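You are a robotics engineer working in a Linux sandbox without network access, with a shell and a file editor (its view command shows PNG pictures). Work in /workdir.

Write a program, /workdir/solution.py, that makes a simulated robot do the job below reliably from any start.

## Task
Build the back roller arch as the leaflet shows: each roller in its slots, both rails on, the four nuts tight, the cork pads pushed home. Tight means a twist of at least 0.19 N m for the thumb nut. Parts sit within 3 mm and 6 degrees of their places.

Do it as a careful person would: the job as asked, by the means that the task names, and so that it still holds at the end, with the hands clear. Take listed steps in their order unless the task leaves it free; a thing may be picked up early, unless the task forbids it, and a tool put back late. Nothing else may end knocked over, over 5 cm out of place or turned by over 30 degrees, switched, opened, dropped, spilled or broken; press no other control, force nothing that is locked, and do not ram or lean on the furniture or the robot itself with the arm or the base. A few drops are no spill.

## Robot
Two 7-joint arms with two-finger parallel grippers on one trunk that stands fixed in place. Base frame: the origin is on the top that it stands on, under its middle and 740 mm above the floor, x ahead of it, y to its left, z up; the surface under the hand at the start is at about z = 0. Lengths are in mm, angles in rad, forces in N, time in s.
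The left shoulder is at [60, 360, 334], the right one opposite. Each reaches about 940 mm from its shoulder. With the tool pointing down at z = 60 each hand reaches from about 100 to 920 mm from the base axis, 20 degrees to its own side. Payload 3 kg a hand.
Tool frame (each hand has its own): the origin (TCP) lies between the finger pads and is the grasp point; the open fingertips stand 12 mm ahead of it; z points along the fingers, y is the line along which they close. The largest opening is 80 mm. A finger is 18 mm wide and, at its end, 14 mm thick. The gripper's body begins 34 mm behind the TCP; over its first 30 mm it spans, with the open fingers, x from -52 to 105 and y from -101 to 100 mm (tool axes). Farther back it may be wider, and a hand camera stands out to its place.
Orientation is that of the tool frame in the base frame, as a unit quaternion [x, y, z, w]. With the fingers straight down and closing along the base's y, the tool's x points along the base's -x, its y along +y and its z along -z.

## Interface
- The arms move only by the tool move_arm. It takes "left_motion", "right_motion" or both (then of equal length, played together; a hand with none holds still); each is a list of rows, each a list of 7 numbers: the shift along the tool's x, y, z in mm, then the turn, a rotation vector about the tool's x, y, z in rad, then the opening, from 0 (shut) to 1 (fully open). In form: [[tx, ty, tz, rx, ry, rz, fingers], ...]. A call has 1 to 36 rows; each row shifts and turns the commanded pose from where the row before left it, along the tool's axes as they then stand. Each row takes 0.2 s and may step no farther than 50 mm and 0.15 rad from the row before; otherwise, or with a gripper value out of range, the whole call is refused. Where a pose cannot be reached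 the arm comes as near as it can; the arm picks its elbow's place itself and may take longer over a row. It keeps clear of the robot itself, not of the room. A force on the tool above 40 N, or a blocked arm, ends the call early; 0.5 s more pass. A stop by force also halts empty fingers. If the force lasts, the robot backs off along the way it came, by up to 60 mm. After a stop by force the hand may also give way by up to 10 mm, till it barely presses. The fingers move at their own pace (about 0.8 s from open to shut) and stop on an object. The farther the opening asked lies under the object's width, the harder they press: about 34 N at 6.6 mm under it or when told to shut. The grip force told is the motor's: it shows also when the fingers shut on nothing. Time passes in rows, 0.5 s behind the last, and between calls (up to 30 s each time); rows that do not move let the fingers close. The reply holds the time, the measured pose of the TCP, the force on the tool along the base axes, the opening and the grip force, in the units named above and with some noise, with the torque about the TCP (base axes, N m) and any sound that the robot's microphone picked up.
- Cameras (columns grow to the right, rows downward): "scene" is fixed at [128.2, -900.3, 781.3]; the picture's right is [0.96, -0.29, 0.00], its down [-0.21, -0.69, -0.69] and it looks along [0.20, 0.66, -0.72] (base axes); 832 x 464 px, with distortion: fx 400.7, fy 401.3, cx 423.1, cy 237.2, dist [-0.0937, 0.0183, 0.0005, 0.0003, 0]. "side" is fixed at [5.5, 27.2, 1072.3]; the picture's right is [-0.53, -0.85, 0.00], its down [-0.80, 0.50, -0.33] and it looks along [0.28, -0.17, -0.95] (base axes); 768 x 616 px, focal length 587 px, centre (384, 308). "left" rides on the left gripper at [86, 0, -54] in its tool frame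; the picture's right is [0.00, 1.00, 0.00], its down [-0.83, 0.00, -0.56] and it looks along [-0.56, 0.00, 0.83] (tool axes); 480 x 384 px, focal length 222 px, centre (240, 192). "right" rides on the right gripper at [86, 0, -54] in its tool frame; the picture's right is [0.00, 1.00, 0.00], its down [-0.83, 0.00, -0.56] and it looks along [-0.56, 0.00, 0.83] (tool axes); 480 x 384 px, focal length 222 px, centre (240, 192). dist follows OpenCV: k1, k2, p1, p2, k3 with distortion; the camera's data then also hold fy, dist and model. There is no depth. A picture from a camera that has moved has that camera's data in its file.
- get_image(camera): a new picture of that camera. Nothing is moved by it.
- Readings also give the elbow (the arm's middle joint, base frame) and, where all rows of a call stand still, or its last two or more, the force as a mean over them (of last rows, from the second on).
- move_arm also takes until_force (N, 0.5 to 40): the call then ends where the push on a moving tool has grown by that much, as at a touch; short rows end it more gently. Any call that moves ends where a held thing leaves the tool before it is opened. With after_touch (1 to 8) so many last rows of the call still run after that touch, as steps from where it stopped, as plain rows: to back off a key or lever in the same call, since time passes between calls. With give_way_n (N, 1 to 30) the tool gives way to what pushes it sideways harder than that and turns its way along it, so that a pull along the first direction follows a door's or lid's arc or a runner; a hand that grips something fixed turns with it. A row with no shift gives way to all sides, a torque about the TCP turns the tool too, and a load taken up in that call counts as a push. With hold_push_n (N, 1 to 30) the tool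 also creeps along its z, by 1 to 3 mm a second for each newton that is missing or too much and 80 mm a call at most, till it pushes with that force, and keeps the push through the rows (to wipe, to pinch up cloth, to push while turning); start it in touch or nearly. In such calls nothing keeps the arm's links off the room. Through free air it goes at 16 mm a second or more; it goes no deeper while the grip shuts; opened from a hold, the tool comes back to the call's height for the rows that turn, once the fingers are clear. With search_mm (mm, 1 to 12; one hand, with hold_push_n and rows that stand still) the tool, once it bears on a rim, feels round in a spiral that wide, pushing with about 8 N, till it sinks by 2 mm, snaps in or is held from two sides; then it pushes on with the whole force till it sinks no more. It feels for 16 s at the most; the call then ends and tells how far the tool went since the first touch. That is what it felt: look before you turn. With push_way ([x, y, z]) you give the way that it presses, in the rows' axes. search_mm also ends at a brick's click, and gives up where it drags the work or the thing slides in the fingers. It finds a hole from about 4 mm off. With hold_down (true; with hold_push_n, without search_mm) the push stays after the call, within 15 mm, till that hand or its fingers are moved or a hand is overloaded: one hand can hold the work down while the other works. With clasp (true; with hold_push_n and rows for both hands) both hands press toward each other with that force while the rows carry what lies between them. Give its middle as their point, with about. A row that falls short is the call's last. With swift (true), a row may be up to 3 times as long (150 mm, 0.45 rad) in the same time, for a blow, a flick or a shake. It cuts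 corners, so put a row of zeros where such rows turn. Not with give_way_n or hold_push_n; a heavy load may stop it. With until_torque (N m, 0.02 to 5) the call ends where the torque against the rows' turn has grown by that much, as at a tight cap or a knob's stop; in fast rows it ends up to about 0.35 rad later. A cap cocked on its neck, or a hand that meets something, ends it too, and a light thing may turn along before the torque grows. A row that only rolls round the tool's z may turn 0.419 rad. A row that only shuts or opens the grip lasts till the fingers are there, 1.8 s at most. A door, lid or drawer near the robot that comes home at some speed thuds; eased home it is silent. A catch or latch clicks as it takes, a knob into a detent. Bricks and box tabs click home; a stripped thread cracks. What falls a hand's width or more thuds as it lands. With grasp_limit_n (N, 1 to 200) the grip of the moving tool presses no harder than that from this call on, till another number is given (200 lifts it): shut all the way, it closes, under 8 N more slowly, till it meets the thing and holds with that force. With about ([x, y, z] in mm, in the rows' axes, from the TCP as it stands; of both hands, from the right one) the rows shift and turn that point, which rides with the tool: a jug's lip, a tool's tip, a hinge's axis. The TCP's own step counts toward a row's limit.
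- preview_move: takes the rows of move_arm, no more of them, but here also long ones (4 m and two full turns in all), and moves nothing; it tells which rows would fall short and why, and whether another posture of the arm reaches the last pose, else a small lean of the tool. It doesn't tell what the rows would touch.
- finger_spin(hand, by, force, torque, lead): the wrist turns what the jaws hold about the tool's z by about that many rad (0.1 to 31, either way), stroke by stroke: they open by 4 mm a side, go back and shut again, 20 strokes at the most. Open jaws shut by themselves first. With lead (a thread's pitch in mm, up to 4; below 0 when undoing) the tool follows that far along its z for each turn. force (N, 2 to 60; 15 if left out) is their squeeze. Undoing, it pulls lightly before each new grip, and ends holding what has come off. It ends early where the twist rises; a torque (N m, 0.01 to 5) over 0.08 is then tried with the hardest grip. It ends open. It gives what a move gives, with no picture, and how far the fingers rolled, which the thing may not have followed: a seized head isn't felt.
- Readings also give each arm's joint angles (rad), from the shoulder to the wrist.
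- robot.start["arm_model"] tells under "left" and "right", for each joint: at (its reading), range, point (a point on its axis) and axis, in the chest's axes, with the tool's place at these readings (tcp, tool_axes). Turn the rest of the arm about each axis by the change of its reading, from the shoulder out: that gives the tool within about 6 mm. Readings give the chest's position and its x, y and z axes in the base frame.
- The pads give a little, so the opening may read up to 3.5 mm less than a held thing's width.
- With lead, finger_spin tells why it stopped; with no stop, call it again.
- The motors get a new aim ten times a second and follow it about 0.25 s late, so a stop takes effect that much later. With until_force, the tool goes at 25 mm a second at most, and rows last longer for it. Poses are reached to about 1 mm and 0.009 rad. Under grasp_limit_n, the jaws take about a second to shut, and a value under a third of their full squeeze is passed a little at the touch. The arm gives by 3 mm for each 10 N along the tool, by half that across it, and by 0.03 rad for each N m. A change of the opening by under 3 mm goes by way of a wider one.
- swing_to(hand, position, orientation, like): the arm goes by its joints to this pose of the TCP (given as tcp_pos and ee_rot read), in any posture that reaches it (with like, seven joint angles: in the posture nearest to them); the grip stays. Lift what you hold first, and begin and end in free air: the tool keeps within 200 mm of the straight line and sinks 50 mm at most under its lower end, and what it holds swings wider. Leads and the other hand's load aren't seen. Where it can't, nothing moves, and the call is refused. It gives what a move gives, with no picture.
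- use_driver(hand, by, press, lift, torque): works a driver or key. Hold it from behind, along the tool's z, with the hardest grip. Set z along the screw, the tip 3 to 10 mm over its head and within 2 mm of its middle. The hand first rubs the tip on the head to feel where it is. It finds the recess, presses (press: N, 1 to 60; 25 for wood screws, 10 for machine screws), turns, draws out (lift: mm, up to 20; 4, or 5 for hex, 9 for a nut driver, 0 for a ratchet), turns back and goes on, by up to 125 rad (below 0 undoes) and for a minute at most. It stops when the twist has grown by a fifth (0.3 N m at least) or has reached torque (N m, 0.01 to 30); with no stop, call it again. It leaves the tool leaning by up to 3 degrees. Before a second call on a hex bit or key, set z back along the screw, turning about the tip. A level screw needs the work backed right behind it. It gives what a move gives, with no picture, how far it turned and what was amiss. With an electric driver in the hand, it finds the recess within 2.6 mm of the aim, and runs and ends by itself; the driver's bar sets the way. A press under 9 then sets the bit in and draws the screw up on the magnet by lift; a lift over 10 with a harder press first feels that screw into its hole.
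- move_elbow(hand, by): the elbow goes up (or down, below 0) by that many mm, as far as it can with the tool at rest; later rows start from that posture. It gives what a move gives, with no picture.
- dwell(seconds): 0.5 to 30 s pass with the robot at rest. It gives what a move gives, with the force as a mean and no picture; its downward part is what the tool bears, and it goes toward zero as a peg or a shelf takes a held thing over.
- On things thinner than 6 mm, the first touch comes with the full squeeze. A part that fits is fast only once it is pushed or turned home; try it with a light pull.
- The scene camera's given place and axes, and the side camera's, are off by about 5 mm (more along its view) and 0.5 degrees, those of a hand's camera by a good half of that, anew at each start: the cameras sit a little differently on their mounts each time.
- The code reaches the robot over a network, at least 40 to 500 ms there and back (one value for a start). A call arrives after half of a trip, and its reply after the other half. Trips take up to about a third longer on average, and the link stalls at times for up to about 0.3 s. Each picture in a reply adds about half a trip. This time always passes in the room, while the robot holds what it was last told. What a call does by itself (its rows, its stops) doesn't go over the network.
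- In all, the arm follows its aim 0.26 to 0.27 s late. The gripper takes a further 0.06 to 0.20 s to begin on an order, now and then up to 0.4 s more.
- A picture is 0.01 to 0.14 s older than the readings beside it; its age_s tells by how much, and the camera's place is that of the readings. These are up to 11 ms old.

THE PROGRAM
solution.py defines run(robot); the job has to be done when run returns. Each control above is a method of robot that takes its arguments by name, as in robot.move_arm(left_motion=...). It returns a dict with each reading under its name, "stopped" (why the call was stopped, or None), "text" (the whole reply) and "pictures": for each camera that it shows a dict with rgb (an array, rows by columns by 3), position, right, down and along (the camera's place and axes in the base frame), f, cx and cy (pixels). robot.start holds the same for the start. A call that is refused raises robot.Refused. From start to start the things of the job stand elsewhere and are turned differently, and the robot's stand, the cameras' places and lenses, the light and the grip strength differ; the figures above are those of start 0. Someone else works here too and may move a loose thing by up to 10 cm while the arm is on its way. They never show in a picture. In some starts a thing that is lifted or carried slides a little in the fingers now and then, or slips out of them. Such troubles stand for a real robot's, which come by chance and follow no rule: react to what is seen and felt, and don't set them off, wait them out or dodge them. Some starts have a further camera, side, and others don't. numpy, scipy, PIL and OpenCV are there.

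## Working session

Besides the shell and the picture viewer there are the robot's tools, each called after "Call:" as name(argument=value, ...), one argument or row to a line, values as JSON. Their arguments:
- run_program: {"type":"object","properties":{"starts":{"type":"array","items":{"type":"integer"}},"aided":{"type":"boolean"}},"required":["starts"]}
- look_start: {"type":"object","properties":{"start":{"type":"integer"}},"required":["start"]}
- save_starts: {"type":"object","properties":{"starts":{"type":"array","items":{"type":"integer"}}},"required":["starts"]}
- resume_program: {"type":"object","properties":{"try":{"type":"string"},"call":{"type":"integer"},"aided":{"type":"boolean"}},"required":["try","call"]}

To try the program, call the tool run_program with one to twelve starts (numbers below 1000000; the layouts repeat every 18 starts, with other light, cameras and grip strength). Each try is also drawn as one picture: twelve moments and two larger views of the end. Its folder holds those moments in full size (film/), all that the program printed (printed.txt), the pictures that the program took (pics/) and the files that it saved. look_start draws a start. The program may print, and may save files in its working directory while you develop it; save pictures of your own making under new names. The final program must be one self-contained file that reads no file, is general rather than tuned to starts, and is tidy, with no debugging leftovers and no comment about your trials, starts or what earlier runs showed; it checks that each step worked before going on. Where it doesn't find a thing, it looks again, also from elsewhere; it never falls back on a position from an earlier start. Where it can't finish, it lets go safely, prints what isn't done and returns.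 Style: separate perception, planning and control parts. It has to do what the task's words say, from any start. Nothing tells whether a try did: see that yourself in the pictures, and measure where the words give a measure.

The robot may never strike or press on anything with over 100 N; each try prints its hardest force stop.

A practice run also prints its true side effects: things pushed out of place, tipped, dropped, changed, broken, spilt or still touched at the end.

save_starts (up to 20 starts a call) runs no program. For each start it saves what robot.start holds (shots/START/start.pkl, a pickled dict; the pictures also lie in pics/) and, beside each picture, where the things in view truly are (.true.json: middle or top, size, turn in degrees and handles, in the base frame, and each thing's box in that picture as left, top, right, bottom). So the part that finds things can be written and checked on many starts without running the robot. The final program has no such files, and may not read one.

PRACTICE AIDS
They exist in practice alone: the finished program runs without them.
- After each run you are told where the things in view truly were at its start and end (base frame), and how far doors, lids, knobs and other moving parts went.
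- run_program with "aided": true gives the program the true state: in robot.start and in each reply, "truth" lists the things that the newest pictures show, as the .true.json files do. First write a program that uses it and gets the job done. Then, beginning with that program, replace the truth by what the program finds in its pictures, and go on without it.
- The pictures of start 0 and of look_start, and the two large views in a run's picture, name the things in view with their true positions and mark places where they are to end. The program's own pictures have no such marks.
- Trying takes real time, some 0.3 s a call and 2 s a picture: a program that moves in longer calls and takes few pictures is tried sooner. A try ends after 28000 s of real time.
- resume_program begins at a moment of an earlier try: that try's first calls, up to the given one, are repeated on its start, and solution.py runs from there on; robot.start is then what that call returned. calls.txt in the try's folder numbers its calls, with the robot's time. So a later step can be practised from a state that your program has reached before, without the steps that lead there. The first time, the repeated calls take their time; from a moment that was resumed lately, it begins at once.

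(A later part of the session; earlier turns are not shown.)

```bash
cd /workdir && ls && ls src dev && wc -l src/*.py && cat build.sh && cat src/00_head.py src/10_geometry.py src/20_parts.py
```

```text
build.sh
dev
pics
runs
shots
solution.py
src
start0
tmp
dev:
all.sh
base0.py
base1.py
exp1.py
fit0.py
fitframe.py
kin0.py
lib.py
survey_run.py
t1.py
t10.py
t11.py
t12.py
t13.py
t2.py
t3.py
t4.py
t5.py
t6.py
t7.py
t8.py
t9.py
trace.py

src:
00_head.py
10_geometry.py
20_parts.py
30_robot.py
40_perception.py
50_planning.py
55_grips.py
60_control.py
   23 src/00_head.py
  177 src/10_geometry.py
  148 src/20_parts.py
  116 src/30_robot.py
  457 src/40_perception.py
  166 src/50_planning.py
  237 src/55_grips.py
   94 src/60_control.py
 1418 total
#!/bin/bash
# usage: build.sh [final | extra files...]
cd /workdir
if [ "$1" = final ]; then cat src/*.py | grep -v '# dev$' | sed 's/Refused as refusal:/Refused:/' > solution.py
else cat src/*.py "$@" dev/trace.py > solution.py; fi
python3 -m py_compile solution.py && wc -l solution.py; rm -rf __pycache__
"""Builds the back roller arch as its leaflet shows: rollers, rails, thumb nuts, cork pads.

The parts of this file, each using only those before it:
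  Geometry    poses and shapes
  Models      the things of the job and the robot's own body
  Perception  finds and measures the things in the hand cameras' pictures
  Planning    chooses grips, postures, paths and viewpoints
  Control     drives the arms and the grippers
  The job     runs the steps in order and checks each of them

Lengths are in mm. Angles are in degrees, except for joint angles and rotation vectors.
"""
import heapq
import itertools
from collections import namedtuple
from functools import cached_property, lru_cache

import cv2
import numpy as np
from scipy import ndimage
from scipy.spatial import ConvexHull, cKDTree
from scipy.spatial.transform import Rotation


# ======================================================================================
# Geometry
# ======================================================================================

def unit(v):
    v = np.asarray(v, float)
    return v / np.maximum(np.linalg.norm(v, axis=-1, keepdims=True), 1e-12)


def length(v):
    return np.linalg.norm(v, axis=-1)


def dot(a, b):
    return np.sum(a * b, axis=-1)


def pose(position=(0, 0, 0), rotation=np.eye(3)):
    out = np.eye(4)
    out[:3, 3], out[:3, :3] = position, rotation
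    return out


def shift(x=0.0, y=0.0, z=0.0):
    return pose((x, y, z))


def turn(x=0.0, y=0.0, z=0.0):
    return pose(rotation=Rotation.from_rotvec((x, y, z), degrees=True).as_matrix())


def inverse(place):
    return pose(-place[:3, :3].T @ place[:3, 3], place[:3, :3].T)


def apply(place, points):
    return np.asarray(points, float) @ place[:3, :3].T + place[:3, 3]


def rotation_between(a, b):
    """The rotation vector, in the axes of pose a, that turns it into pose b."""
    return Rotation.from_matrix(a[:3, :3].T @ b[:3, :3]).as_rotvec()


def difference(a, b):
    """The distance and the angle between two poses."""
    return length(b[:3, 3] - a[:3, 3]), np.degrees(length(rotation_between(a, b)))


def between(a, b, share):
    rotation = Rotation.from_rotvec(share * rotation_between(a, b)).as_matrix()
    return pose(a[:3, 3] + share * (b[:3, 3] - a[:3, 3]), a[:3, :3] @ rotation)


def angle(u, v):
    return np.degrees(np.arccos(np.clip(dot(unit(u), unit(v)), -1, 1)))


def thinned(points, spacing):
    """Indices of the first point in each cell of a grid."""
    cells = np.floor(points / spacing).astype(np.int64) + 2 ** 15
    return np.sort(np.unique(cells @ (2 ** 16) ** np.arange(points.shape[1]), return_index=True)[1])


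def spread_out(points, count):
    """So many of the points, as far from each other as can be."""
    chosen, distances = [0], np.full(len(points), np.inf)
    while len(chosen) < min(count, len(points)):
        distances = np.minimum(distances, length(points - points[chosen[-1]]))
        chosen.append(np.argmax(distances))
    return points[chosen]


def box(xs, ys, zs):
    return np.array(list(itertools.product(xs, ys, zs)), float)


def prism(outline, ys):
    """An outline in x and z, drawn out along y."""
    return np.array([(x, y, z) for x, z in outline for y in ys], float)


def lathe(profile, sides=24):
    """A profile of (z, radius), turned about the z axis."""
    angles = np.arange(sides) * 2 * np.pi / sides
    return np.array([(r * np.cos(a), r * np.sin(a), z) for z, r in profile for a in angles])


def mirrored(pieces, axis):
    return pieces + [piece * np.where(np.arange(3) == axis, -1, 1) for piece in pieces]


UP = np.array([0.0, 0.0, 1.0])
DOWN = turn(y=180)
FAR = 30.0
Edges = namedtuple('Edges', 'points tangents normals_a normals_b')
Skin = namedtuple('Skin', 'points normals')


class Shape:
    """A rigid shape: the union of convex pieces, each given by its corners."""

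    def __init__(self, pieces, spacing=3.0):
        self.pieces, self.spacing = pieces, spacing
        self.hulls = [ConvexHull(piece) for piece in pieces]
        self.planes = [np.unique(hull.equations.round(7), axis=0) for hull in self.hulls]
        self.corners = np.vstack(pieces)
        self.centres = np.array([(piece.min(0) + piece.max(0)) / 2 for piece in pieces])
        self.radii = np.array([length(p - c).max() for p, c in zip(pieces, self.centres)])

    def gaps(self, points):
        """How far at least each point lies outside the shape; negative inside."""
        return np.min([(planes[:, :3] @ points.T + planes[:, 3:]).max(0) for planes in self.planes], axis=0)

    def hides(self, points, eye, grown=-0.1):
        """Which points the shape hides from the eye."""
        hidden = np.zeros(len(points), bool)
        rays = eye - points
        offsets = eye - self.centres
        along = np.clip(unit(rays) @ offsets.T, 0, length(rays)[:, None])
        near = dot(offsets, offsets) + along * (along - 2 * unit(rays) @ offsets.T) < (self.radii + grown) ** 2
        for piece in np.flatnonzero(near.any(0)):
            planes, some = self.planes[piece], np.flatnonzero(near[:, piece] & ~hidden)
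            heights = points[some] @ planes[:, :3].T + planes[:, 3] - grown
            slopes = rays[some] @ planes[:, :3].T + 1e-9
            crossings = -heights / slopes
            hidden[some] = (np.where(slopes < 0, crossings, 0).max(1, initial=0)
                            < np.where(slopes > 0, crossings, 1).min(1, initial=1))
        return hidden

    def _exposed(self, points, normals):
        """Which surface points aren't buried in another piece."""
        return self.gaps(points + 0.005 * normals) > 0

    @cached_property
    def edges(self):
        """Points along all edges, with the normals of the two faces that meet there."""
        rows = []
        for hull in self.hulls:
            normals = hull.equations[:, :3]
            for face, corner in zip(*np.nonzero(hull.neighbors > np.arange(len(normals))[:, None])):
                other = hull.neighbors[face, corner]
                if normals[face] @ normals[other] < 0.99999:
                    a, b = hull.points[np.delete(hull.simplices[face], corner)]
                    count, tangent = max(1, round(length(b - a) / self.spacing)), unit(b - a)
                    rows += [(a + (b - a) * (i + 0.5) / count, tangent, normals[face], normals[other])
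                             for i in range(count)]
        points, tangents, normals_a, normals_b = np.array(rows).transpose(1, 0, 2)
        keep = np.all([self._exposed(points - 0.03 * unit(np.cross(np.cross(own, other), own)), own)
                       for own, other in ((normals_a, normals_b), (normals_b, normals_a))], axis=0)
        return Edges(points[keep], tangents[keep], normals_a[keep], normals_b[keep])

    @cached_property
    def skin(self):
        """Evenly spread points of the surface, with their normals."""
        random, points, normals = np.random.default_rng(0), [], []
        for hull in self.hulls:
            corners = hull.points[hull.simplices]
            areas = length(np.cross(corners[:, 1] - corners[:, 0], corners[:, 2] - corners[:, 0]))
            faces = random.choice(len(areas), int(2 * areas.sum() / self.spacing ** 2) + 1, p=areas / areas.sum())
            points.append(np.einsum('nc,ncx->nx', random.dirichlet(np.ones(3), len(faces)), corners[faces]))
            normals.append(hull.equations[faces, :3])
        points, normals = np.vstack(points), np.vstack(normals)
        keep = np.flatnonzero(self._exposed(points, normals))
        keep = keep[thinned(points[keep], self.spacing)]
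        return Skin(points[keep], normals[keep])

    @cached_property
    def cloud(self):
        """Points that stand for the shape as an obstacle."""
        return np.vstack([self.edges.points[thinned(self.edges.points, 2)], self.skin.points])

    @cached_property
    def sparse(self):
        return self.cloud[thinned(self.cloud, 6)]


# ======================================================================================
# Models: the things of the job
# ======================================================================================

Rest = namedtuple('Rest', 'pose span')


class Kind(Shape):
    """One sort of thing, with x along its length.

    Its rests are the ways in which it can lie, each with the span of headings that need to be told apart.
    """

    def __init__(self, name, colour, pieces, rests=(Rest(np.eye(4), 180),), spin_axis=None, spacing=3.0):
        super().__init__(pieces, spacing)
        self.name, self.colour, self.rests, self.spin_axis = name, colour, rests, spin_axis
        self.middle = (self.corners.min(0) + self.corners.max(0)) / 2
        self.radius = length(self.corners - self.middle).max()


class Body:
    """A thing where it is believed to be. Once it is built in, its seat is its pose on the frame."""

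    def __init__(self, kind, place):
        self.kind, self.pose, self.seat = kind, place, None

    @property
    def middle(self):
        return apply(self.pose, self.kind.middle)

    @property
    def cloud(self):
        return apply(self.pose, self.kind.cloud)

    def gaps(self, points):
        return self.kind.gaps(apply(inverse(self.pose), points))

    def hides(self, points, eye, grown=-0.1):
        local = inverse(self.pose)
        return self.kind.hides(apply(local, points), apply(local, eye), grown)


SLOT_PITCH, ARCH_END, PLATE_END_TOP, BAR_TOP, STUD_TOP = 40, 145, 30, 26, 50
STUD_X, STUD_Y, PEG_X, RAIL_THICKNESS, NUT_HEIGHT = 166, 66, 167, 7, 15


def arch(x):
    """How high the arch rises over its flat ends."""
    return 45 * max(0.0, 1 - (x / ARCH_END) ** 2)


def frame_pieces():
    def top(x):
        return PLATE_END_TOP - 0.3 + arch(x)

    plate, foot, slot = (57, 75), 2.3, 4.4
    quarter = [box((ARCH_END, 185), plate, (foot, top(185))),
               lathe([(29, 3), (STUD_TOP - 1.5, 3), (STUD_TOP, 2)], 16) + (STUD_X, STUD_Y, 0),
               lathe([(25, 3.5), (36, 3.5), (37, 2.5)], 16) + (PEG_X, 26, 0)]
    for a, b in ((k * SLOT_PITCH + slot, (k + 1) * SLOT_PITCH - slot) for k in range(4)):
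        outline = [(a, foot), (a, top(a) - 3), (a + 1.7, top(a + 1.7))]
        if b < ARCH_END:
            outline += [((a + b) / 2, top((a + b) / 2)), (b - 1.7, top(b - 1.7)), (b, top(b) - 3), (b, foot)]
        else:
            outline += [(ARCH_END, top(ARCH_END)), (ARCH_END, foot)]
        quarter.append(prism(outline, plate))
    slots = [box((x - slot, x + slot), plate, (foot, top(x) - 10.7)) for x in SLOT_PITCH * np.arange(-3, 4)]
    bar = box((148, 184.6), (-57, 57), (4.3, BAR_TOP))
    return mirrored(mirrored(quarter, 0) + slots, 1) + mirrored([bar], 0)


def rail_pieces():
    xs = np.linspace(0, ARCH_END, 11)
    half = [prism([(x, arch(x) + z) for x in pair for z in (0, RAIL_THICKNESS)], (-9, 9))
            for pair in zip(xs, xs[1:])]
    end = box((ARCH_END, 185), (-9, 9), (0, RAIL_THICKNESS))
    return mirrored(half + [end, hole(RAIL_THICKNESS) + (STUD_X, 0, 0)], 0)


def hole(z):
    """A disc that barely stands out of a face and so gives the rim of a screw hole as an edge."""
    return lathe([(z - 1, 3.3), (z + 0.05, 3.3)], 16)


def roller_pieces(drum_profiles):
    profiles = drum_profiles + [[(50, 4), (73, 4), (74, 3)], [(-1, 7), (20, 7)]]
    return mirrored([lathe(profile)[:, [2, 0, 1]] for profile in profiles], 0)


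def pad_pieces():
    angles = np.linspace(0, np.pi, 13)
    across, high = np.sign(np.cos(angles)) * np.abs(np.cos(angles)) ** 0.6, np.abs(np.sin(angles)) ** 0.6
    corners = []
    for x, half_width, top in ((29, 17.1, 28.3), (40, 15.5, 27.7), (44, 12.8, 25.2), (45.8, 10.4, 21)):
        section = list(zip(half_width * across, 14.4 + (top - 14.4) * high)) + [(half_width, 0), (-half_width, 0)]
        corners += [(side * x, y, z) for y, z in section for side in (1, -1)]
    return [np.array(corners)]


def rack_pieces(slots):
    middles = (np.arange(slots) - (slots - 1) / 2) * 56
    cuts = [middles[0] - 20, *(middles[:, None] + (-5.5, 5.5)).ravel(), middles[-1] + 20]
    bar = [box(cuts[i:i + 2], (57, 75), (0, 20 if i % 2 else 30)) for i in range(len(cuts) - 1)]
    return mirrored(bar, 1) + [box((-10, 10), (-57, 57), (0, 5))]


def roller_kind(name, colour, drum_profiles):
    return Kind(name, colour, roller_pieces(drum_profiles), (Rest(shift(z=18), 180),), spin_axis=0)


FRAME = Kind('frame', 'wood', frame_pieces())
RIDGED = roller_kind('ridged roller', 'wood', [[(x - 4.21, 14.8), (x - 0.7, 18), (x + 0.7, 18), (x + 4.21, 14.8)]
                                               for x in 35 + 8.42 * np.arange(-2, 3)])
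BALL = roller_kind('ball roller', 'teal', [[(35 + 22.9 * np.cos(a), 18.1 * np.sin(a))
                                            for a in np.linspace(0.2, np.pi - 0.2, 14)]])
SMOOTH = roller_kind('smooth roller', 'walnut', [[(14, 16), (16, 18.1), (54, 18.1), (56, 16)]])
ROLLERS = (RIDGED, BALL, SMOOTH)
RAIL = Kind('rail', 'walnut', rail_pieces(), (Rest(np.eye(4), 180), Rest(shift(y=26, z=9) @ turn(x=90), 360)))
NUT = Kind('thumb nut', 'brass', [lathe([(5.5, 12.9), (13.5, 12.9), (NUT_HEIGHT, 12)], 32),
                                  lathe([(0, 7), (6, 7)], 16), hole(NUT_HEIGHT)],
           (Rest(np.eye(4), 1), Rest(shift(z=NUT_HEIGHT) @ turn(x=180), 1)), spin_axis=2)
PAD = Kind('cork pad', 'wood', pad_pieces(), (Rest(np.eye(4), 180), Rest(shift(y=14, z=17) @ turn(x=90), 360)))
RACKS = (Kind('long rack', 'wood', rack_pieces(4)), Kind('short rack', 'wood', rack_pieces(3)))
LEAFLET = Kind('leaflet', 'paper', [apply(shift(z=5) @ turn(y=30), box((0, 2), (-210, 210), (0, 294)))],
               (Rest(np.eye(4), 120),), spacing=5.0)


AXLE_HEIGHTS = {0: 68.0, 40: 64.6, 80: 54.3, 120: 37.2}


def roller_seats(*xs):
    return [shift(x, 0, AXLE_HEIGHTS[abs(x)]) @ turn(z=90) for x in xs]


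# The leaflet's steps in their order: the kind of part, and its poses on the frame.
STEPS = {RIDGED: roller_seats(0, -80, 80), BALL: roller_seats(-40, 40), SMOOTH: roller_seats(-120, 120),
         RAIL: [shift(0, y, PLATE_END_TOP) for y in (-STUD_Y, STUD_Y)],
         NUT: [shift(x, y, PLATE_END_TOP + RAIL_THICKNESS) for x in (-STUD_X, STUD_X) for y in (-STUD_Y, STUD_Y)],
         PAD: [shift(x, 0, BAR_TOP) @ turn(z=90) for x in (-PEG_X, PEG_X)]}


def level(kind, place):
    """The same pose of a thing; a roller's is spun so that its z points up."""
    if kind not in ROLLERS:
        return place
    across = unit(np.cross(UP, place[:3, 0]))
    return pose(place[:3, 3], np.column_stack([place[:3, 0], across, np.cross(place[:3, 0], across)]))
```

```bash
cd /workdir && cat src/30_robot.py src/40_perception.py
```

```text
# ======================================================================================
# Models: the robot
# ======================================================================================

SIDES = ('left', 'right')
OTHER = {'left': 'right', 'right': 'left'}
FINGERTIP, WIDEST, BASE_RADIUS = 12.3, 80.0, 97.0
CAMERA_MOUNT = pose((86, 0, -53.7), [[0, -0.8274, -0.5616], [1, 0, 0], [0, -0.5616, 0.8274]])
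POLE = np.array([(0, 0, 15, 52), (0, 0, 60, 45), (35, 0, 90, 32), (65, 0, 90, 28), (-50, 0, 90, 35)]
                + [(22 - 0.18 * z, 0, z, 24) for z in range(125, 1000, 35)], float)


@lru_cache(maxsize=None)
def hand_shape(opening, with_camera=True):
    """The gripper in the tool frame: two fingers, palm, camera bracket, camera and wrist."""
    inner = opening / 2
    finger = np.vstack([box((-9, 9), (inner, inner + 14), (FINGERTIP,)),
                        box((-10.5, 10.5), (inner, inner + 28), (-24, -34))])
    palm = np.vstack([box((-18, 18), (-98, 98), (-34,)), box((-23, 23), (-101, 101), (-40,)),
                      box((-32, 32), (-40, 40), (-90, -120)), box((-22, 22), (-103, 103), (-120,))])
    camera = [box((-52, 0), (-18, 18), (-43, -85)), box((0, 105), (-22, 22), (-36, -95))]
    return Shape(mirrored([finger], 1) + [palm] + (camera if with_camera else []))


class Arm:
    """Kinematics and bulk of one arm, in the joint angles that the robot reads."""
    UPPER, OFFSET, FORE, WRIST, HAND = 316.0, 82.5, 384.0, 88.0, 207.0
    ZERO = np.array([0, 0, 0, 0, 0, np.pi, np.pi])
    LINKS = [(0, 0, 0), (0, 0, -90), (0, UPPER, 90), (OFFSET, 0, 90), (-OFFSET, FORE, -90), (0, 0, 90),
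             (WRIST, HAND, 90)]
    # Balls (x, y, z, radius) that fill the base, from the shoulder, and each link, in its own frame.
    BASE = [(0, 0, -320, 76), (-40, 35, -320, 58), (-40, -35, -320, 58), (-85, 45, -320, 58), (-85, -45, -320, 58), (0, 0, -270, 70), (0, 0, -215, 62),
            (0, 0, -170, 60)]
    BALLS = [[(0, -75, 0, 58), (0, -30, 0, 60), (0, -25, -70, 55), (0, 0, -120, 60)],
             [(0, 0, 30, 58), (0, 0, 75, 58), (0, -70, 25, 55), (0, -120, 0, 58), (0, -170, 0, 58)],
             [(0, 0, -100, 58), (20, 10, -55, 55), (80, 60, 0, 54), (80, 20, 0, 54)],
             [(0, 0, 20, 54), (0, 0, 60, 54), (-65, 55, 10, 55), (-82, 100, 0, 56)],
             [(0, 0, -240, 55), (0, 15, -200, 50), (0, 55, -160, 38), (0, 78, -115, 32), (0, 85, -70, 34),
              (0, 80, 0, 50), (0, 35, 0, 50)],
             [(0, 0, 5, 50), (45, 10, 0, 46), (88, 35, 0, 48), (88, -10, 0, 48)],
             [(0, 0, -175, 46), (0, 0, -135, 46), (0, -60, -125, 30)]]
    HAND_BALLS = [(0, y, z, 32) for y in (-75, -25, 25, 75) for z in (-55, -95)] + [
        (45, 0, -70, 25), (86, 0, -60, 28), (0, 25, -10, 25), (0, -25, -10, 25)]

    def __init__(self, model, chest):
        self.shoulder = np.round(chest) + model['point'][0]
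        self.low, self.high = np.array(model['range'], float).T
        mirror = np.sign(model['axis'][0][2])
        self.sign = np.array([mirror, 1, mirror, -1, mirror, -1, mirror])
        self.base = np.array(self.BASE, float) + (*self.shoulder, 0)
        balls = self.BALLS + [self.HAND_BALLS]
        self.part_of_ball = np.repeat(np.arange(8), [len(some) for some in balls])
        self.local_balls = np.vstack(balls).astype(float)
        for link in range(7):
            self.local_balls[self.part_of_ball == link, 1 + link % 2] *= mirror

    def frames(self, joints):
        """Poses of the seven links, (..., 7, 4, 4); the last one is the tool's."""
        angles = np.asarray(joints, float) * self.sign + self.ZERO
        out = np.empty(angles.shape + (4, 4))
        frame = pose(self.shoulder)
        for i, (a, d, twist) in enumerate(self.LINKS):
            c, s = np.cos(angles[..., i]), np.sin(angles[..., i])
            ct, st = np.cos(np.radians(twist)), np.sin(np.radians(twist))
            step = np.zeros(c.shape + (4, 4))
            step[..., 0, 0], step[..., 0, 1] = c, -s
            step[..., 1, 0], step[..., 1, 1] = s * ct, c * ct
            step[..., 2, 0], step[..., 2, 1] = s * st, c * st
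            step[..., :, 2], step[..., :, 3] = (0, -st, ct, 0), (a, -st * d, ct * d, 1)
            frame = frame @ step
            out[..., i, :, :] = frame
        return out

    def tool(self, joints):
        return self.frames(joints)[..., 6, :, :]

    def balls(self, joints):
        """The balls of the moving links and of the hand in the base frame, (..., count, 4)."""
        frames = self.frames(joints)[..., np.minimum(self.part_of_ball, 6), :, :]
        out = np.einsum('...nij,nj->...ni', frames[..., :3], self.local_balls[:, :3]) + frames[..., 3]
        out[..., 3] = self.local_balls[:, 3]
        return out

    def postures(self, tool, step=0.03):
        """All postures that put the tool at this pose, sampled along the last joint."""
        last = np.tile(np.arange(self.low[6], self.high[6], step) * self.sign[6] + self.ZERO[6], 2)
        branch = np.repeat([1, -1], len(last) // 2)
        x7, y7, z7 = tool[:3, :3].T
        x6, y6 = np.cos(last)[:, None] * x7 - np.sin(last)[:, None] * y7, -z7
        wrist = tool[:3, 3] - self.HAND * z7 - self.WRIST * x6 - self.shoulder
        span, out = length(wrist), unit(wrist)
        upper, fore = np.hypot(self.UPPER, self.OFFSET), np.hypot(self.FORE, self.OFFSET)
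        upper_skew, fore_skew = np.arctan2(self.OFFSET, self.UPPER), np.arctan2(self.OFFSET, self.FORE)
        with np.errstate(invalid='ignore'):
            at_elbow = np.arccos((upper ** 2 + fore ** 2 - span ** 2) / (2 * upper * fore))
            at_wrist = np.arccos((fore ** 2 + span ** 2 - upper ** 2) / (2 * fore * span)) + fore_skew
            a, b = dot(out, x6), dot(out, y6)
            q6 = np.arctan2(a, b) + branch * np.arccos(np.cos(at_wrist) / np.hypot(a, b))
        q4 = at_elbow - np.pi - upper_skew - fore_skew
        z5 = np.sin(q6)[:, None] * x6 + np.cos(q6)[:, None] * y6
        x5 = np.cos(q6)[:, None] * x6 - np.sin(q6)[:, None] * y6
        x4 = -unit(out - dot(out, z5)[:, None] * z5)
        q5 = np.arctan2(-dot(x5, np.cross(x4, z5)), dot(x5, x4))
        z3 = np.sin(q4)[:, None] * x4 + np.cos(q4)[:, None] * z5
        x3 = np.cos(q4)[:, None] * x4 - np.sin(q4)[:, None] * z5
        found = []
        for lean in (1, -1):
            q1 = np.arctan2(lean * z3[:, 1], lean * z3[:, 0])
            q2 = lean * np.arccos(np.clip(z3[:, 2], -1, 1))
            z2 = np.stack([-np.sin(q1), np.cos(q1), 0 * q1], axis=1)
            q3 = np.arctan2(dot(x3, z2), dot(x3, np.cross(z2, z3)))
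            found.append(np.stack([q1, q2, q3, q4, q5, q6 % (2 * np.pi), last], axis=1))
        joints = (np.vstack(found) - self.ZERO) * self.sign
        return joints[np.all((joints >= self.low) & (joints <= self.high), axis=1)]


# ======================================================================================
# Perception: pictures
# ======================================================================================

# Each material is a streak in the plane of log(red / green) and log(blue / green), counted from the table's colour.
COLOURS = {'table': ((-0.04, 0.03), (0.07, -0.05)), 'paper': ((0.18, -0.12), (0.26, -0.22)),
           'walnut': ((0.32, -0.16), (0.58, -0.39)), 'wood': ((0.33, -0.35), (0.55, -0.75)),
           'brass': ((0.18, -0.33), (0.42, -1.2)), 'teal': ((-0.18, -0.08), (-1.0, -0.08))}


def chroma(image):
    logs = np.log(cv2.GaussianBlur(image, (0, 0), 0.7) + 10)
    return np.dstack([logs[..., 0] - logs[..., 1], logs[..., 2] - logs[..., 1]])


class Camera:
    """What is known of one hand camera: how it sits on the hand and which tint it gives the table."""

    def __init__(self):
        self.mount, self.tints = CAMERA_MOUNT, []

    def learn_tint(self, image):
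        tints = chroma(image)[::4, ::4].reshape(-1, 2)
        bluish = tints[(tints[:, 1] - tints[:, 0] > 0.12) & (tints[:, 0] > -0.45)]
        if len(bluish) > len(tints) / 10:
            self.tints.append(np.median(bluish, axis=0))

    @property
    def tint(self):
        return np.median(self.tints or [(-0.2, 0.13)], axis=0).astype(np.float32)


class View:
    """One picture of a hand camera, with the pose it was taken from and the robot's own parts in it."""

    def __init__(self, camera, picture, position, gap, robot_balls):
        axes = np.column_stack([picture['right'], picture['down'], picture['along']])
        self.tool = pose(position, Rotation.from_matrix(axes @ CAMERA_MOUNT[:3, :3].T).as_matrix())
        self.camera, self.image, self.robot_balls = camera, picture['rgb'].astype(np.float32), robot_balls
        self.focal, self.centre = picture['f'], np.array([picture['cx'], picture['cy']]) - 0.5
        self.hand = Body(hand_shape(round(gap), with_camera=False), self.tool)
        camera.learn_tint(self.image)

    @property
    def pose(self):
        return self.tool @ self.camera.mount

    @property
    def eye(self):
        return self.pose[:3, 3]

    def project(self, points):
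        local = apply(inverse(self.pose), points)
        return local[:, :2] / np.maximum(local[:, 2:], 0.1) * self.focal + self.centre

    def from_plane(self, origin, cell):
        """The homography from the cells (column along y, row along x) of a level grid to pixels."""
        lens = np.array([[self.focal, 0, self.centre[0]], [0, self.focal, self.centre[1]], [0, 0, 1]])
        return lens @ inverse(self.pose)[:3] @ np.column_stack([(0, cell, 0, 0), (cell, 0, 0, 0), (*origin, 1)])

    @cached_property
    def colours(self):
        """For each material, how likely each pixel shows it."""
        tints, weights = chroma(self.image) - self.camera.tint, {}
        for name, ends in COLOURS.items():
            start, end = np.float32(ends)
            along = np.clip((tints - start) @ (end - start) / dot(end - start, end - start), 0, 1)
            off = tints - start - along[..., None] * (end - start)
            weights[name] = 1 / (1 + (off[..., 0] ** 2 + off[..., 1] ** 2) / 0.04 ** 2) ** 3
        total = sum(weights.values()) + 3e-4
        shares = {name: weight / total for name, weight in weights.items()}
        glare = np.clip((self.image[..., 0] - 205) / 30, 0, 1) * (1 - shares['table'] - shares['wood'])
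        return {**shares, 'brass': np.maximum(shares['brass'], glare), 'wood': shares['wood'] + 0.8 * shares['brass']}

    def paint(self, cover, pieces):
        """Paints convex pieces into a map that tells for each pixel up to which height things are hidden."""
        cover, to_camera = cover.copy(), inverse(self.pose)
        fresh = np.full_like(cover, -FAR)
        for piece in sorted(pieces, key=lambda corners: corners[:, 2].max()):
            local = apply(to_camera, piece)
            ahead, behind = local[local[:, 2] > 5], local[local[:, 2] <= 5][:, None]
            cut = behind + (ahead - behind) * ((5 - behind[..., 2:]) / (ahead - behind)[..., 2:])
            local = np.vstack([ahead, cut.reshape(-1, 3)])
            if len(local):
                outline = np.round(local[:, :2] / local[:, 2:] * self.focal + self.centre).astype(np.int32)
                cv2.fillConvexPoly(fresh, cv2.convexHull(outline), float(piece[:, 2].max()))
        return np.maximum(cover, cv2.dilate(fresh, np.ones((3, 3))))

    @cached_property
    def robot_cover(self):
        globe = lathe([(np.cos(a), np.sin(a)) for a in np.linspace(0.2, np.pi - 0.2, 7)], 12) * 1.05
        return self.paint(np.full(self.image.shape[:2], -FAR, np.float32),
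                          [ball[:3] + ball[3] * globe for ball in self.robot_balls])

    def cover(self, bodies):
        return self.paint(self.robot_cover, [apply(body.pose, piece) for body in [self.hand, *bodies]
                                             for piece in body.kind.pieces])

    def sees(self, points, bodies):
        """Which points are in the picture and hidden neither by the robot nor by the bodies."""
        pixels = np.round(self.project(points)).astype(int)
        seen = np.all((pixels > 2) & (pixels < np.array(self.image.shape[1::-1]) - 3), axis=1)
        seen[seen] = points[seen, 2] > self.robot_cover[pixels[seen, 1], pixels[seen, 0]]
        seen[seen] = ~self.hand.hides(points[seen], self.eye, grown=0.8)
        for body in bodies:
            seen[seen] = ~body.hides(points[seen], self.eye)
        return seen

    def edge_offsets(self, pixels, normals, reach):
        """How far along each normal the likeliest edge lies, in pixels, and how strong it is."""
        step = 0.25 if reach < 5 else 0.5
        offsets = np.arange(-reach - 2, reach + 2.01, step)
        profiles = 0
        for aside in (-0.8, 0, 0.8):
            at = (pixels + aside * normals[:, ::-1] * (1, -1))[:, None] + offsets[:, None] * normals[:, None]
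            profiles += cv2.remap(self.image, np.float32(at), None, cv2.INTER_LINEAR, borderMode=cv2.BORDER_REPLICATE)
        slopes = length(ndimage.gaussian_filter1d(profiles / 3, 0.6 / step, axis=1, order=1)) / step
        before, here, after, offsets = slopes[:, :-2], slopes[:, 1:-1], slopes[:, 2:], offsets[1:-1]
        peaks = (here >= before) & (here > after) & (np.abs(offsets) <= reach)
        best = np.arange(len(pixels)), np.argmax(peaks * np.sqrt(here) * np.exp(-(offsets / reach) ** 2), axis=1)
        fine = 0.5 * (before - after)[best] / np.minimum((before + after - 2 * here)[best], -1e-6)
        return offsets[best[1]] + step * np.clip(fine, -1, 1), (peaks * here)[best]


# ======================================================================================
# Perception: measuring a thing by its edges
# ======================================================================================

# How far a thing may be from its guess: mm along x, y, z, then degrees about them.
ON_TABLE = (30, 30, 0.02, 0.01, 0.01, 20)
LEVEL = (30, 30, 5, 0.05, 0.05, 20)
ANYHOW = (10, 10, 10, 8, 8, 8)
Match = namedtuple('Match', 'points gradients offsets weights')
Fit = namedtuple('Fit', 'body support colour spread')


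def outline(body, view, others):
    """Indices of the body's edge points that show as edges in the view."""
    points, _, normals_a, normals_b = body.kind.edges
    rays = apply(inverse(body.pose), view.eye) - points
    front_a, front_b = dot(rays, normals_a) > 0, dot(rays, normals_b) > 0
    some = np.flatnonzero((front_a != front_b) | (front_a & front_b & (dot(normals_a, normals_b) < 0.6)))
    return some[view.sees(apply(body.pose, points[some]), [body, *others])]


def match_edges(body, view, some, reach):
    """For some edge points of a body: how many pixels off they are, and how that changes as they move."""
    camera = view.pose
    points = apply(body.pose, body.kind.edges.points[some])
    local = apply(inverse(camera), points)
    tangents = body.kind.edges.tangents[some] @ (camera[:3, :3].T @ body.pose[:3, :3]).T
    flat = local[:, :2] / local[:, 2:]
    along = (tangents[:, :2] - flat * tangents[:, 2:]) * view.focal / local[:, 2:]
    normals = unit(along[:, ::-1] * (1, -1))
< truncated lines 272-292 >
...1 + ((offsets - rows @ step) / tolerance) ** 2) ** 2)
        step = np.linalg.solve(trusted @ rows + np.diag(stiffness), trusted @ offsets - stiffness * so_far)
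    return step


def colour_share(body, views, others):
    """How much of the body's visible surface has its colour; None if hardly any of it is in view."""
    points, normals = body.kind.skin
    some = thinned(points, body.kind.radius / 8)
    points, normals = apply(body.pose, points[some]), normals[some] @ body.pose[:3, :3].T
    shares = []
    for view in views:
        facing = points[(angle(normals, view.eye - points) < 60) & (normals[:, 2] > 0.3)]
        columns, rows = np.round(view.project(facing[view.sees(facing, [body, *others])])).astype(int).T
        shares.extend(view.colours[body.kind.colour][rows, columns])
    return np.mean(shares) if len(shares) >= 5 else None


def fit(kind, guess, views, others, leeway=ON_TABLE, axes=np.eye(3), reach=5.0):
    """Moves a thing from a guess until its edges lie on those in the pictures.

    The support is the share of its edges that were found, for the direction of movement where that is least;
    the spread is how far its farthest point could be off, in mm.
    """
    body, so_far = Body(kind, guess), np.zeros(6)
    about = pose(body.middle, axes)
    for count, span in enumerate(np.geomspace(reach, 1.5, 4).tolist() + [1.5]):
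        if count in (0, 2):
            shown = [(view, some) for view in views for some in [outline(body, view, others)] if len(some) > 4]
        if not shown:
            return Fit(Body(kind, guess), 0.0, None, np.inf)
        match = Match(*map(np.concatenate, zip(*[match_edges(body, view, some, span) for view, some in shown])))
        rows = twist_rows(match, about)
        step = robust_step(rows, match.offsets, match.weights, span, so_far, leeway)
        so_far += step
        body.pose = about @ twisted(so_far) @ inverse(about) @ guess
    found = np.minimum(1, 3 * match.weights) * np.exp(-((match.offsets - rows @ step) / 0.7) ** 2)
    per_mm = np.repeat([1, 180 / np.pi / kind.radius], 3)
    rows, free = rows * per_mm, np.array(leeway) > 1
    sure, expected = (rows.T * found) @ rows, rows.T @ rows
    support = (sure.diagonal()[free] + 0.3) / (expected.diagonal()[free] + 0.3)
    sure += np.diag(np.square(per_mm / leeway))
    if kind.spin_axis is not None:
        spin = np.r_[0, 0, 0, body.pose[:3, kind.spin_axis] @ axes]
        sure += 100 * np.outer(spin, spin)
    return Fit(body, support.min(), colour_share(body, views, others), np.linalg.eigvalsh(sure)[0] ** -0.5)


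def calibrate(frame, views, others):
    """Corrects the cameras' mounts, and the frame's pose, until all views agree on the frame."""
    cameras = list(dict.fromkeys(view.camera for view in views))
    leeway = np.r_[ON_TABLE, np.tile((3, 3, 6, 0.4, 0.4, 0.4), len(cameras))]
    so_far = np.zeros(len(leeway))
    for count, reach in enumerate((11, 9, 7, 5, 4, 3, 2, 1.5, 1.5)):
        if count in (0, 5):
            shown = [(view, some) for view in views for some in [outline(frame, view, others)] if len(some) > 4]
        matches, blocks = [match_edges(frame, view, some, reach) for view, some in shown], []
        for (view, _), match in zip(shown, matches):
            blocks.append([twist_rows(match, frame.pose)]
                          + [-twist_rows(match, view.pose) * (camera is view.camera) for camera in cameras])
        match = Match(*map(np.concatenate, zip(*matches)))
        step = robust_step(np.block(blocks), match.offsets, match.weights, reach, so_far, leeway)
        so_far += step
        frame.pose = frame.pose @ twisted(step[:6])
        for camera, twist in zip(cameras, step[6:].reshape(-1, 6)):
            camera.mount = camera.mount @ twisted(twist)


# ======================================================================================
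# Perception: searching the table
# ======================================================================================

WHOLE_TABLE = ((-60, -1050), (780, 690))
CELL, LAYER = 3.0, 6.0
SURE = 0.35


class Sweep:
    """Level maps of an area at any height, each pieced together from what several views show there."""

    def __init__(self, views, area, others, cell=CELL):
        self.origin, self.cell = np.array(area[0], float), cell
        self.size = ((np.array(area[1]) - self.origin) / cell).astype(int)
        self.xs, self.ys = (np.float32(start + cell * np.arange(count)) for start, count in zip(self.origin, self.size))
        self.views = [(view, view.cover(others)) for view in views]

    def warps(self, colour, z):
        """For each view: the map of a colour, the map of the hidden heights, and each cell's depth in the view."""
        for view, cover in self.views:
            maps = cv2.warpPerspective(cv2.merge([view.colours[colour], cover]), view.from_plane((*self.origin, z), self.cell),
                                       self.size[::-1], flags=cv2.INTER_LINEAR | cv2.WARP_INVERSE_MAP, borderValue=(0, 1e4))
            a, b, c, d = np.float32(inverse(view.pose)[2])
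            yield maps[..., 0], maps[..., 1], (a * self.xs + c * z + d)[:, None] + b * self.ys

    def layer(self, colour, z):
        """How surely each cell shows the colour in all views that see it."""
        total, weights = 0, 0
        for shown, cover, depth in self.warps(colour, z):
            weight = ((cover < 0) & (depth > 30)) * (200 / np.maximum(depth, 200)) ** 3
            total, weights = total + weight * shown, weights + weight
        return np.float32((total + 0.004) / (weights + 0.01)) ** 2

    def guesses(self, kind, rest, count):
        """The poses at which the thing's top and its surroundings best match the maps, with their scores."""
        points, weights = template(kind, rest.pose)
        levels, border = np.round(points[:, 2] / LAYER), int(length(points[:, :2]).max() / self.cell) + 1
        layers = {level: np.pad(self.layer(kind.colour, level * LAYER), border) for level in set(levels)}
        best, best_yaw = np.full(self.size, -1, np.float32), np.zeros(self.size)
        for yaw in np.arange(-rest.span / 2, rest.span / 2, min(10, np.degrees(6 / kind.radius))):
            cells = np.round(apply(turn(z=yaw), points)[:, :2] / self.cell).astype(int) + border
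            score = np.zeros_like(best)
            for (i, j), level, weight in zip(cells, levels, weights):
                cv2.scaleAdd(layers[level][i:i + self.size[0], j:j + self.size[1]], weight, score, score)
            best_yaw[score > best], best = yaw, np.maximum(best, score)
        peaks = np.argwhere((best == ndimage.maximum_filter(best, 13)) & (best > 0.12))
        peaks = sorted(map(tuple, peaks), key=lambda peak: -best[peak])[:count]
        return [(best[i, j], shift(self.xs[i], self.ys[j]) @ turn(z=best_yaw[i, j]) @ rest.pose) for i, j in peaks]


def template(kind, rest):
    """Points on the top of a lying thing, with positive weights, and just beside it, with negative ones."""
    points = apply(rest, kind.cloud)
    origin = points[:, :2].min(0) - 4.5 * kind.spacing
    cells = ((points[:, :2] - origin) / kind.spacing).astype(int)
    heights = np.full(cells.max(0) + 5, -1.0)
    np.maximum.at(heights, tuple(cells.T), points[:, 2])
    filled = ndimage.binary_closing(heights >= 0)
    nearest = ndimage.distance_transform_edt(heights < 0, return_distances=False, return_indices=True)
    away = ndimage.distance_transform_edt(~filled)
    groups = []
    for region in (ndimage.binary_erosion(filled), (away > 1.1) & (away < 2.3)):
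        group = np.c_[origin + (np.argwhere(region) + 0.5) * kind.spacing, heights[tuple(nearest)][region]]
        groups.append(spread_out(group[group[:, 2] < 130], 50))
    return np.vstack(groups), np.repeat([1 / len(groups[0]), -1 / len(groups[1])], list(map(len, groups)))


def overlap(a, b):
    """Whether two bodies would take up the same room."""
    if length(a.middle - b.middle) > a.kind.radius + b.kind.radius:
        return False
    return np.mean(b.gaps(apply(a.pose, a.kind.skin.points[::5])) < -1) > 0.04


def nearest_views(views, point, count=5):
    """The nearest views that have the point well in the picture."""
    showing = [view for view in views if angle(view.pose[:3, 2], point - view.eye) < 55]
    return sorted(showing, key=lambda view: length(point - view.eye))[:count]


def quality(found):
    return found.support * min(1.0, (found.colour or 0) / 0.6)


def search(kind, views, others, count, area=WHOLE_TABLE, any_way_up=False):
    """Up to count things of a kind that the views show in an area, apart from the bodies already known."""
    sweep, fits = Sweep(views, area, others), []
    for rest in kind.rests if any_way_up else kind.rests[:1]:
        for score, guess in sweep.guesses(kind, rest, count + 4):
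            near, leeway = nearest_views(views, guess[:3, 3]), LEVEL if kind in ROLLERS else ON_TABLE
            found = max((fit(kind, shift(z=z) @ guess, near, others, leeway) for z in ((0, 6) if kind in ROLLERS else (0,))),
                        key=quality)
            note('   cand', found.body, 'score', score, 'sup', found.support, 'col', found.colour, 'spr', found.spread)  # dev
            fits.append((score + 2 * quality(found), found))
    accepted = []
    for merit, found in sorted(fits, key=lambda pair: -pair[0]):
        if merit > 1.1 and quality(found) > SURE and not any(overlap(found.body, b) for b in [*others, *accepted]):
            accepted.append(found.body)
            found.body.merit = quality(found), found  # dev
    return accepted[:count]


# ======================================================================================
# Perception: the whole scene
# ======================================================================================

def broad(cells, width):
    """Those of the marked cells that lie in patches at least so many cells wide."""
    return ndimage.binary_opening(cells, np.ones((width, width)))


class Room:
    """The table top and whatever stands on it that has no model: a map of heights, carved by the views."""
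    CELL, TALL = 6.0, 700.0

    def __init__(self, views, bodies):
        sweep = Sweep(views, WHOLE_TABLE, bodies, self.CELL)
        x, y = np.meshgrid(sweep.xs, sweep.ys, indexing='ij')
        self.grid, ground = np.dstack([x, y]), sweep.layer('table', 0)
        taken = np.zeros(ground.shape, bool)
        for body in bodies:
            taken[self.cells(body.cloud)] = True
        taken = ndimage.binary_dilation(taken, iterations=2)
        labels = ndimage.label(broad(ground > 0.5, 5))[0]
        table = labels == np.argmax(np.bincount(labels[labels > 0]))
        nearest, farthest = x.min(0, where=table, initial=1e4), x.max(0, where=table, initial=0)
        beyond = x > np.percentile(farthest[farthest > farthest.max() - 70], 20)
        self.on_table = ((x > np.percentile(nearest, 20) + 20) & ~beyond
                         & (y > np.median(y.min(1, where=table, initial=0)) + 20))
        strange = ((ground < 0.08) | ((ground < 0.25) & (x > 500))) & self.on_table & ~taken
        bulky = broad(ndimage.binary_closing(broad(strange, 3), iterations=3) | strange, 5)
        self.heights = np.maximum(self.carve(sweep, bulky, table), 15 * broad(strange, 2))
        self.heights[beyond] = self.TALL
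        self.bare = ndimage.binary_erosion(((ground > 0.4) | taken) & self.on_table, iterations=2)

    def cells(self, points):
        cells = np.round((points[..., :2] - self.grid[0, 0]) / self.CELL).astype(int)
        return tuple(np.moveaxis(np.clip(cells, 0, np.array(self.grid.shape[:2]) - 1), -1, 0))

    def carve(self, sweep, standing, table):
        """Each cell's column rises until a view sees the table or a known thing through it."""
        heights = np.zeros(standing.shape)
        for z in (20, 40, 60, 80, 100, 130, 170):
            heights[standing] = z
            for (view, _), (shown, cover, depth) in zip(sweep.views, sweep.warps('table', z)):
                below = view.eye[:2] + (self.grid - view.eye[:2]) * view.eye[2] / max(view.eye[2] - z, 1)
                through = (depth > 30) & (cover < min(z, 90)) & ((cover > 0) | (shown > 0.9) & table[self.cells(below)])
                standing = standing & ~broad(through, 3)
        return ndimage.grey_closing(np.where(standing, self.TALL, heights), 7) * (heights > 0)

    def is_on_table(self, points):
        return self.on_table[self.cells(points)].all()

    def is_bare(self, points):
        return self.bare[self.cells(points)].all()

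    @cached_property
    def cloud(self):
        beside = ndimage.minimum_filter(self.heights, 3)
        low = (self.heights > 0) & (self.heights < self.TALL)
        points = [np.c_[self.grid[low], self.heights[low]]]
        for z in (*range(6, 130, 8), *range(130, int(self.TALL), 20)):
            wall = self.grid[(beside < z) & (z < self.heights)]
            points.append(np.c_[wall, np.full(len(wall), z)])
        return np.vstack(points)


def unseen_room():
    """A lid over all that might stand on the table, to keep above until the table has been seen."""
    grid = np.mgrid[-100:900:20, -1100:900:20].reshape(2, -1).T
    return np.c_[grid, np.interp(grid[:, 0], (440, 660, 680), (100, 400, 900))]


class Scene:
    """What is known of the table and of the things on it."""
    COUNTS = {LEAFLET: 1, RAIL: 2, BALL: 2, SMOOTH: 2, RACKS[0]: 1, RACKS[1]: 1, PAD: 2, RIDGED: 3, NUT: 4}

    def __init__(self):
        self.cameras = {side: Camera() for side in SIDES}
        self.bodies, self.frame, self.room = [], None, None

    def others(self, *bodies):
        return [body for body in self.bodies if body not in bodies]

    def loose(self, kind):
        return [body for body in self.bodies if body.kind is kind and body.seat is None]

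    def missing(self, kind):
        return self.COUNTS[kind] - sum(body.kind is kind for body in self.bodies)

    def clouds(self, *without):
        return [self.room.cloud if self.room else unseen_room()] + [body.cloud for body in self.others(*without)]

    def move_frame(self, place):
        self.frame.pose = place
        for body in self.bodies:
            if body.seat is not None:
                body.pose = place @ body.seat

    def spot_frame(self, views):
        """Finds the frame roughly, by its colour alone; True if it is there."""
        for score, guess in Sweep(views, WHOLE_TABLE, []).guesses(FRAME, FRAME.rests[0], 1):
            if score > 0.4:
                self.frame = Body(FRAME, guess)
                self.bodies = [self.frame]
                return True
        return False

    def add_missing(self, views, area=WHOLE_TABLE, any_way_up=False):
        """Searches twice, since the things found first explain what hides the others."""
        for kind in 2 * list(self.COUNTS):
            if self.missing(kind):
                self.bodies += search(kind, views, self.bodies, self.missing(kind), area, any_way_up)
```

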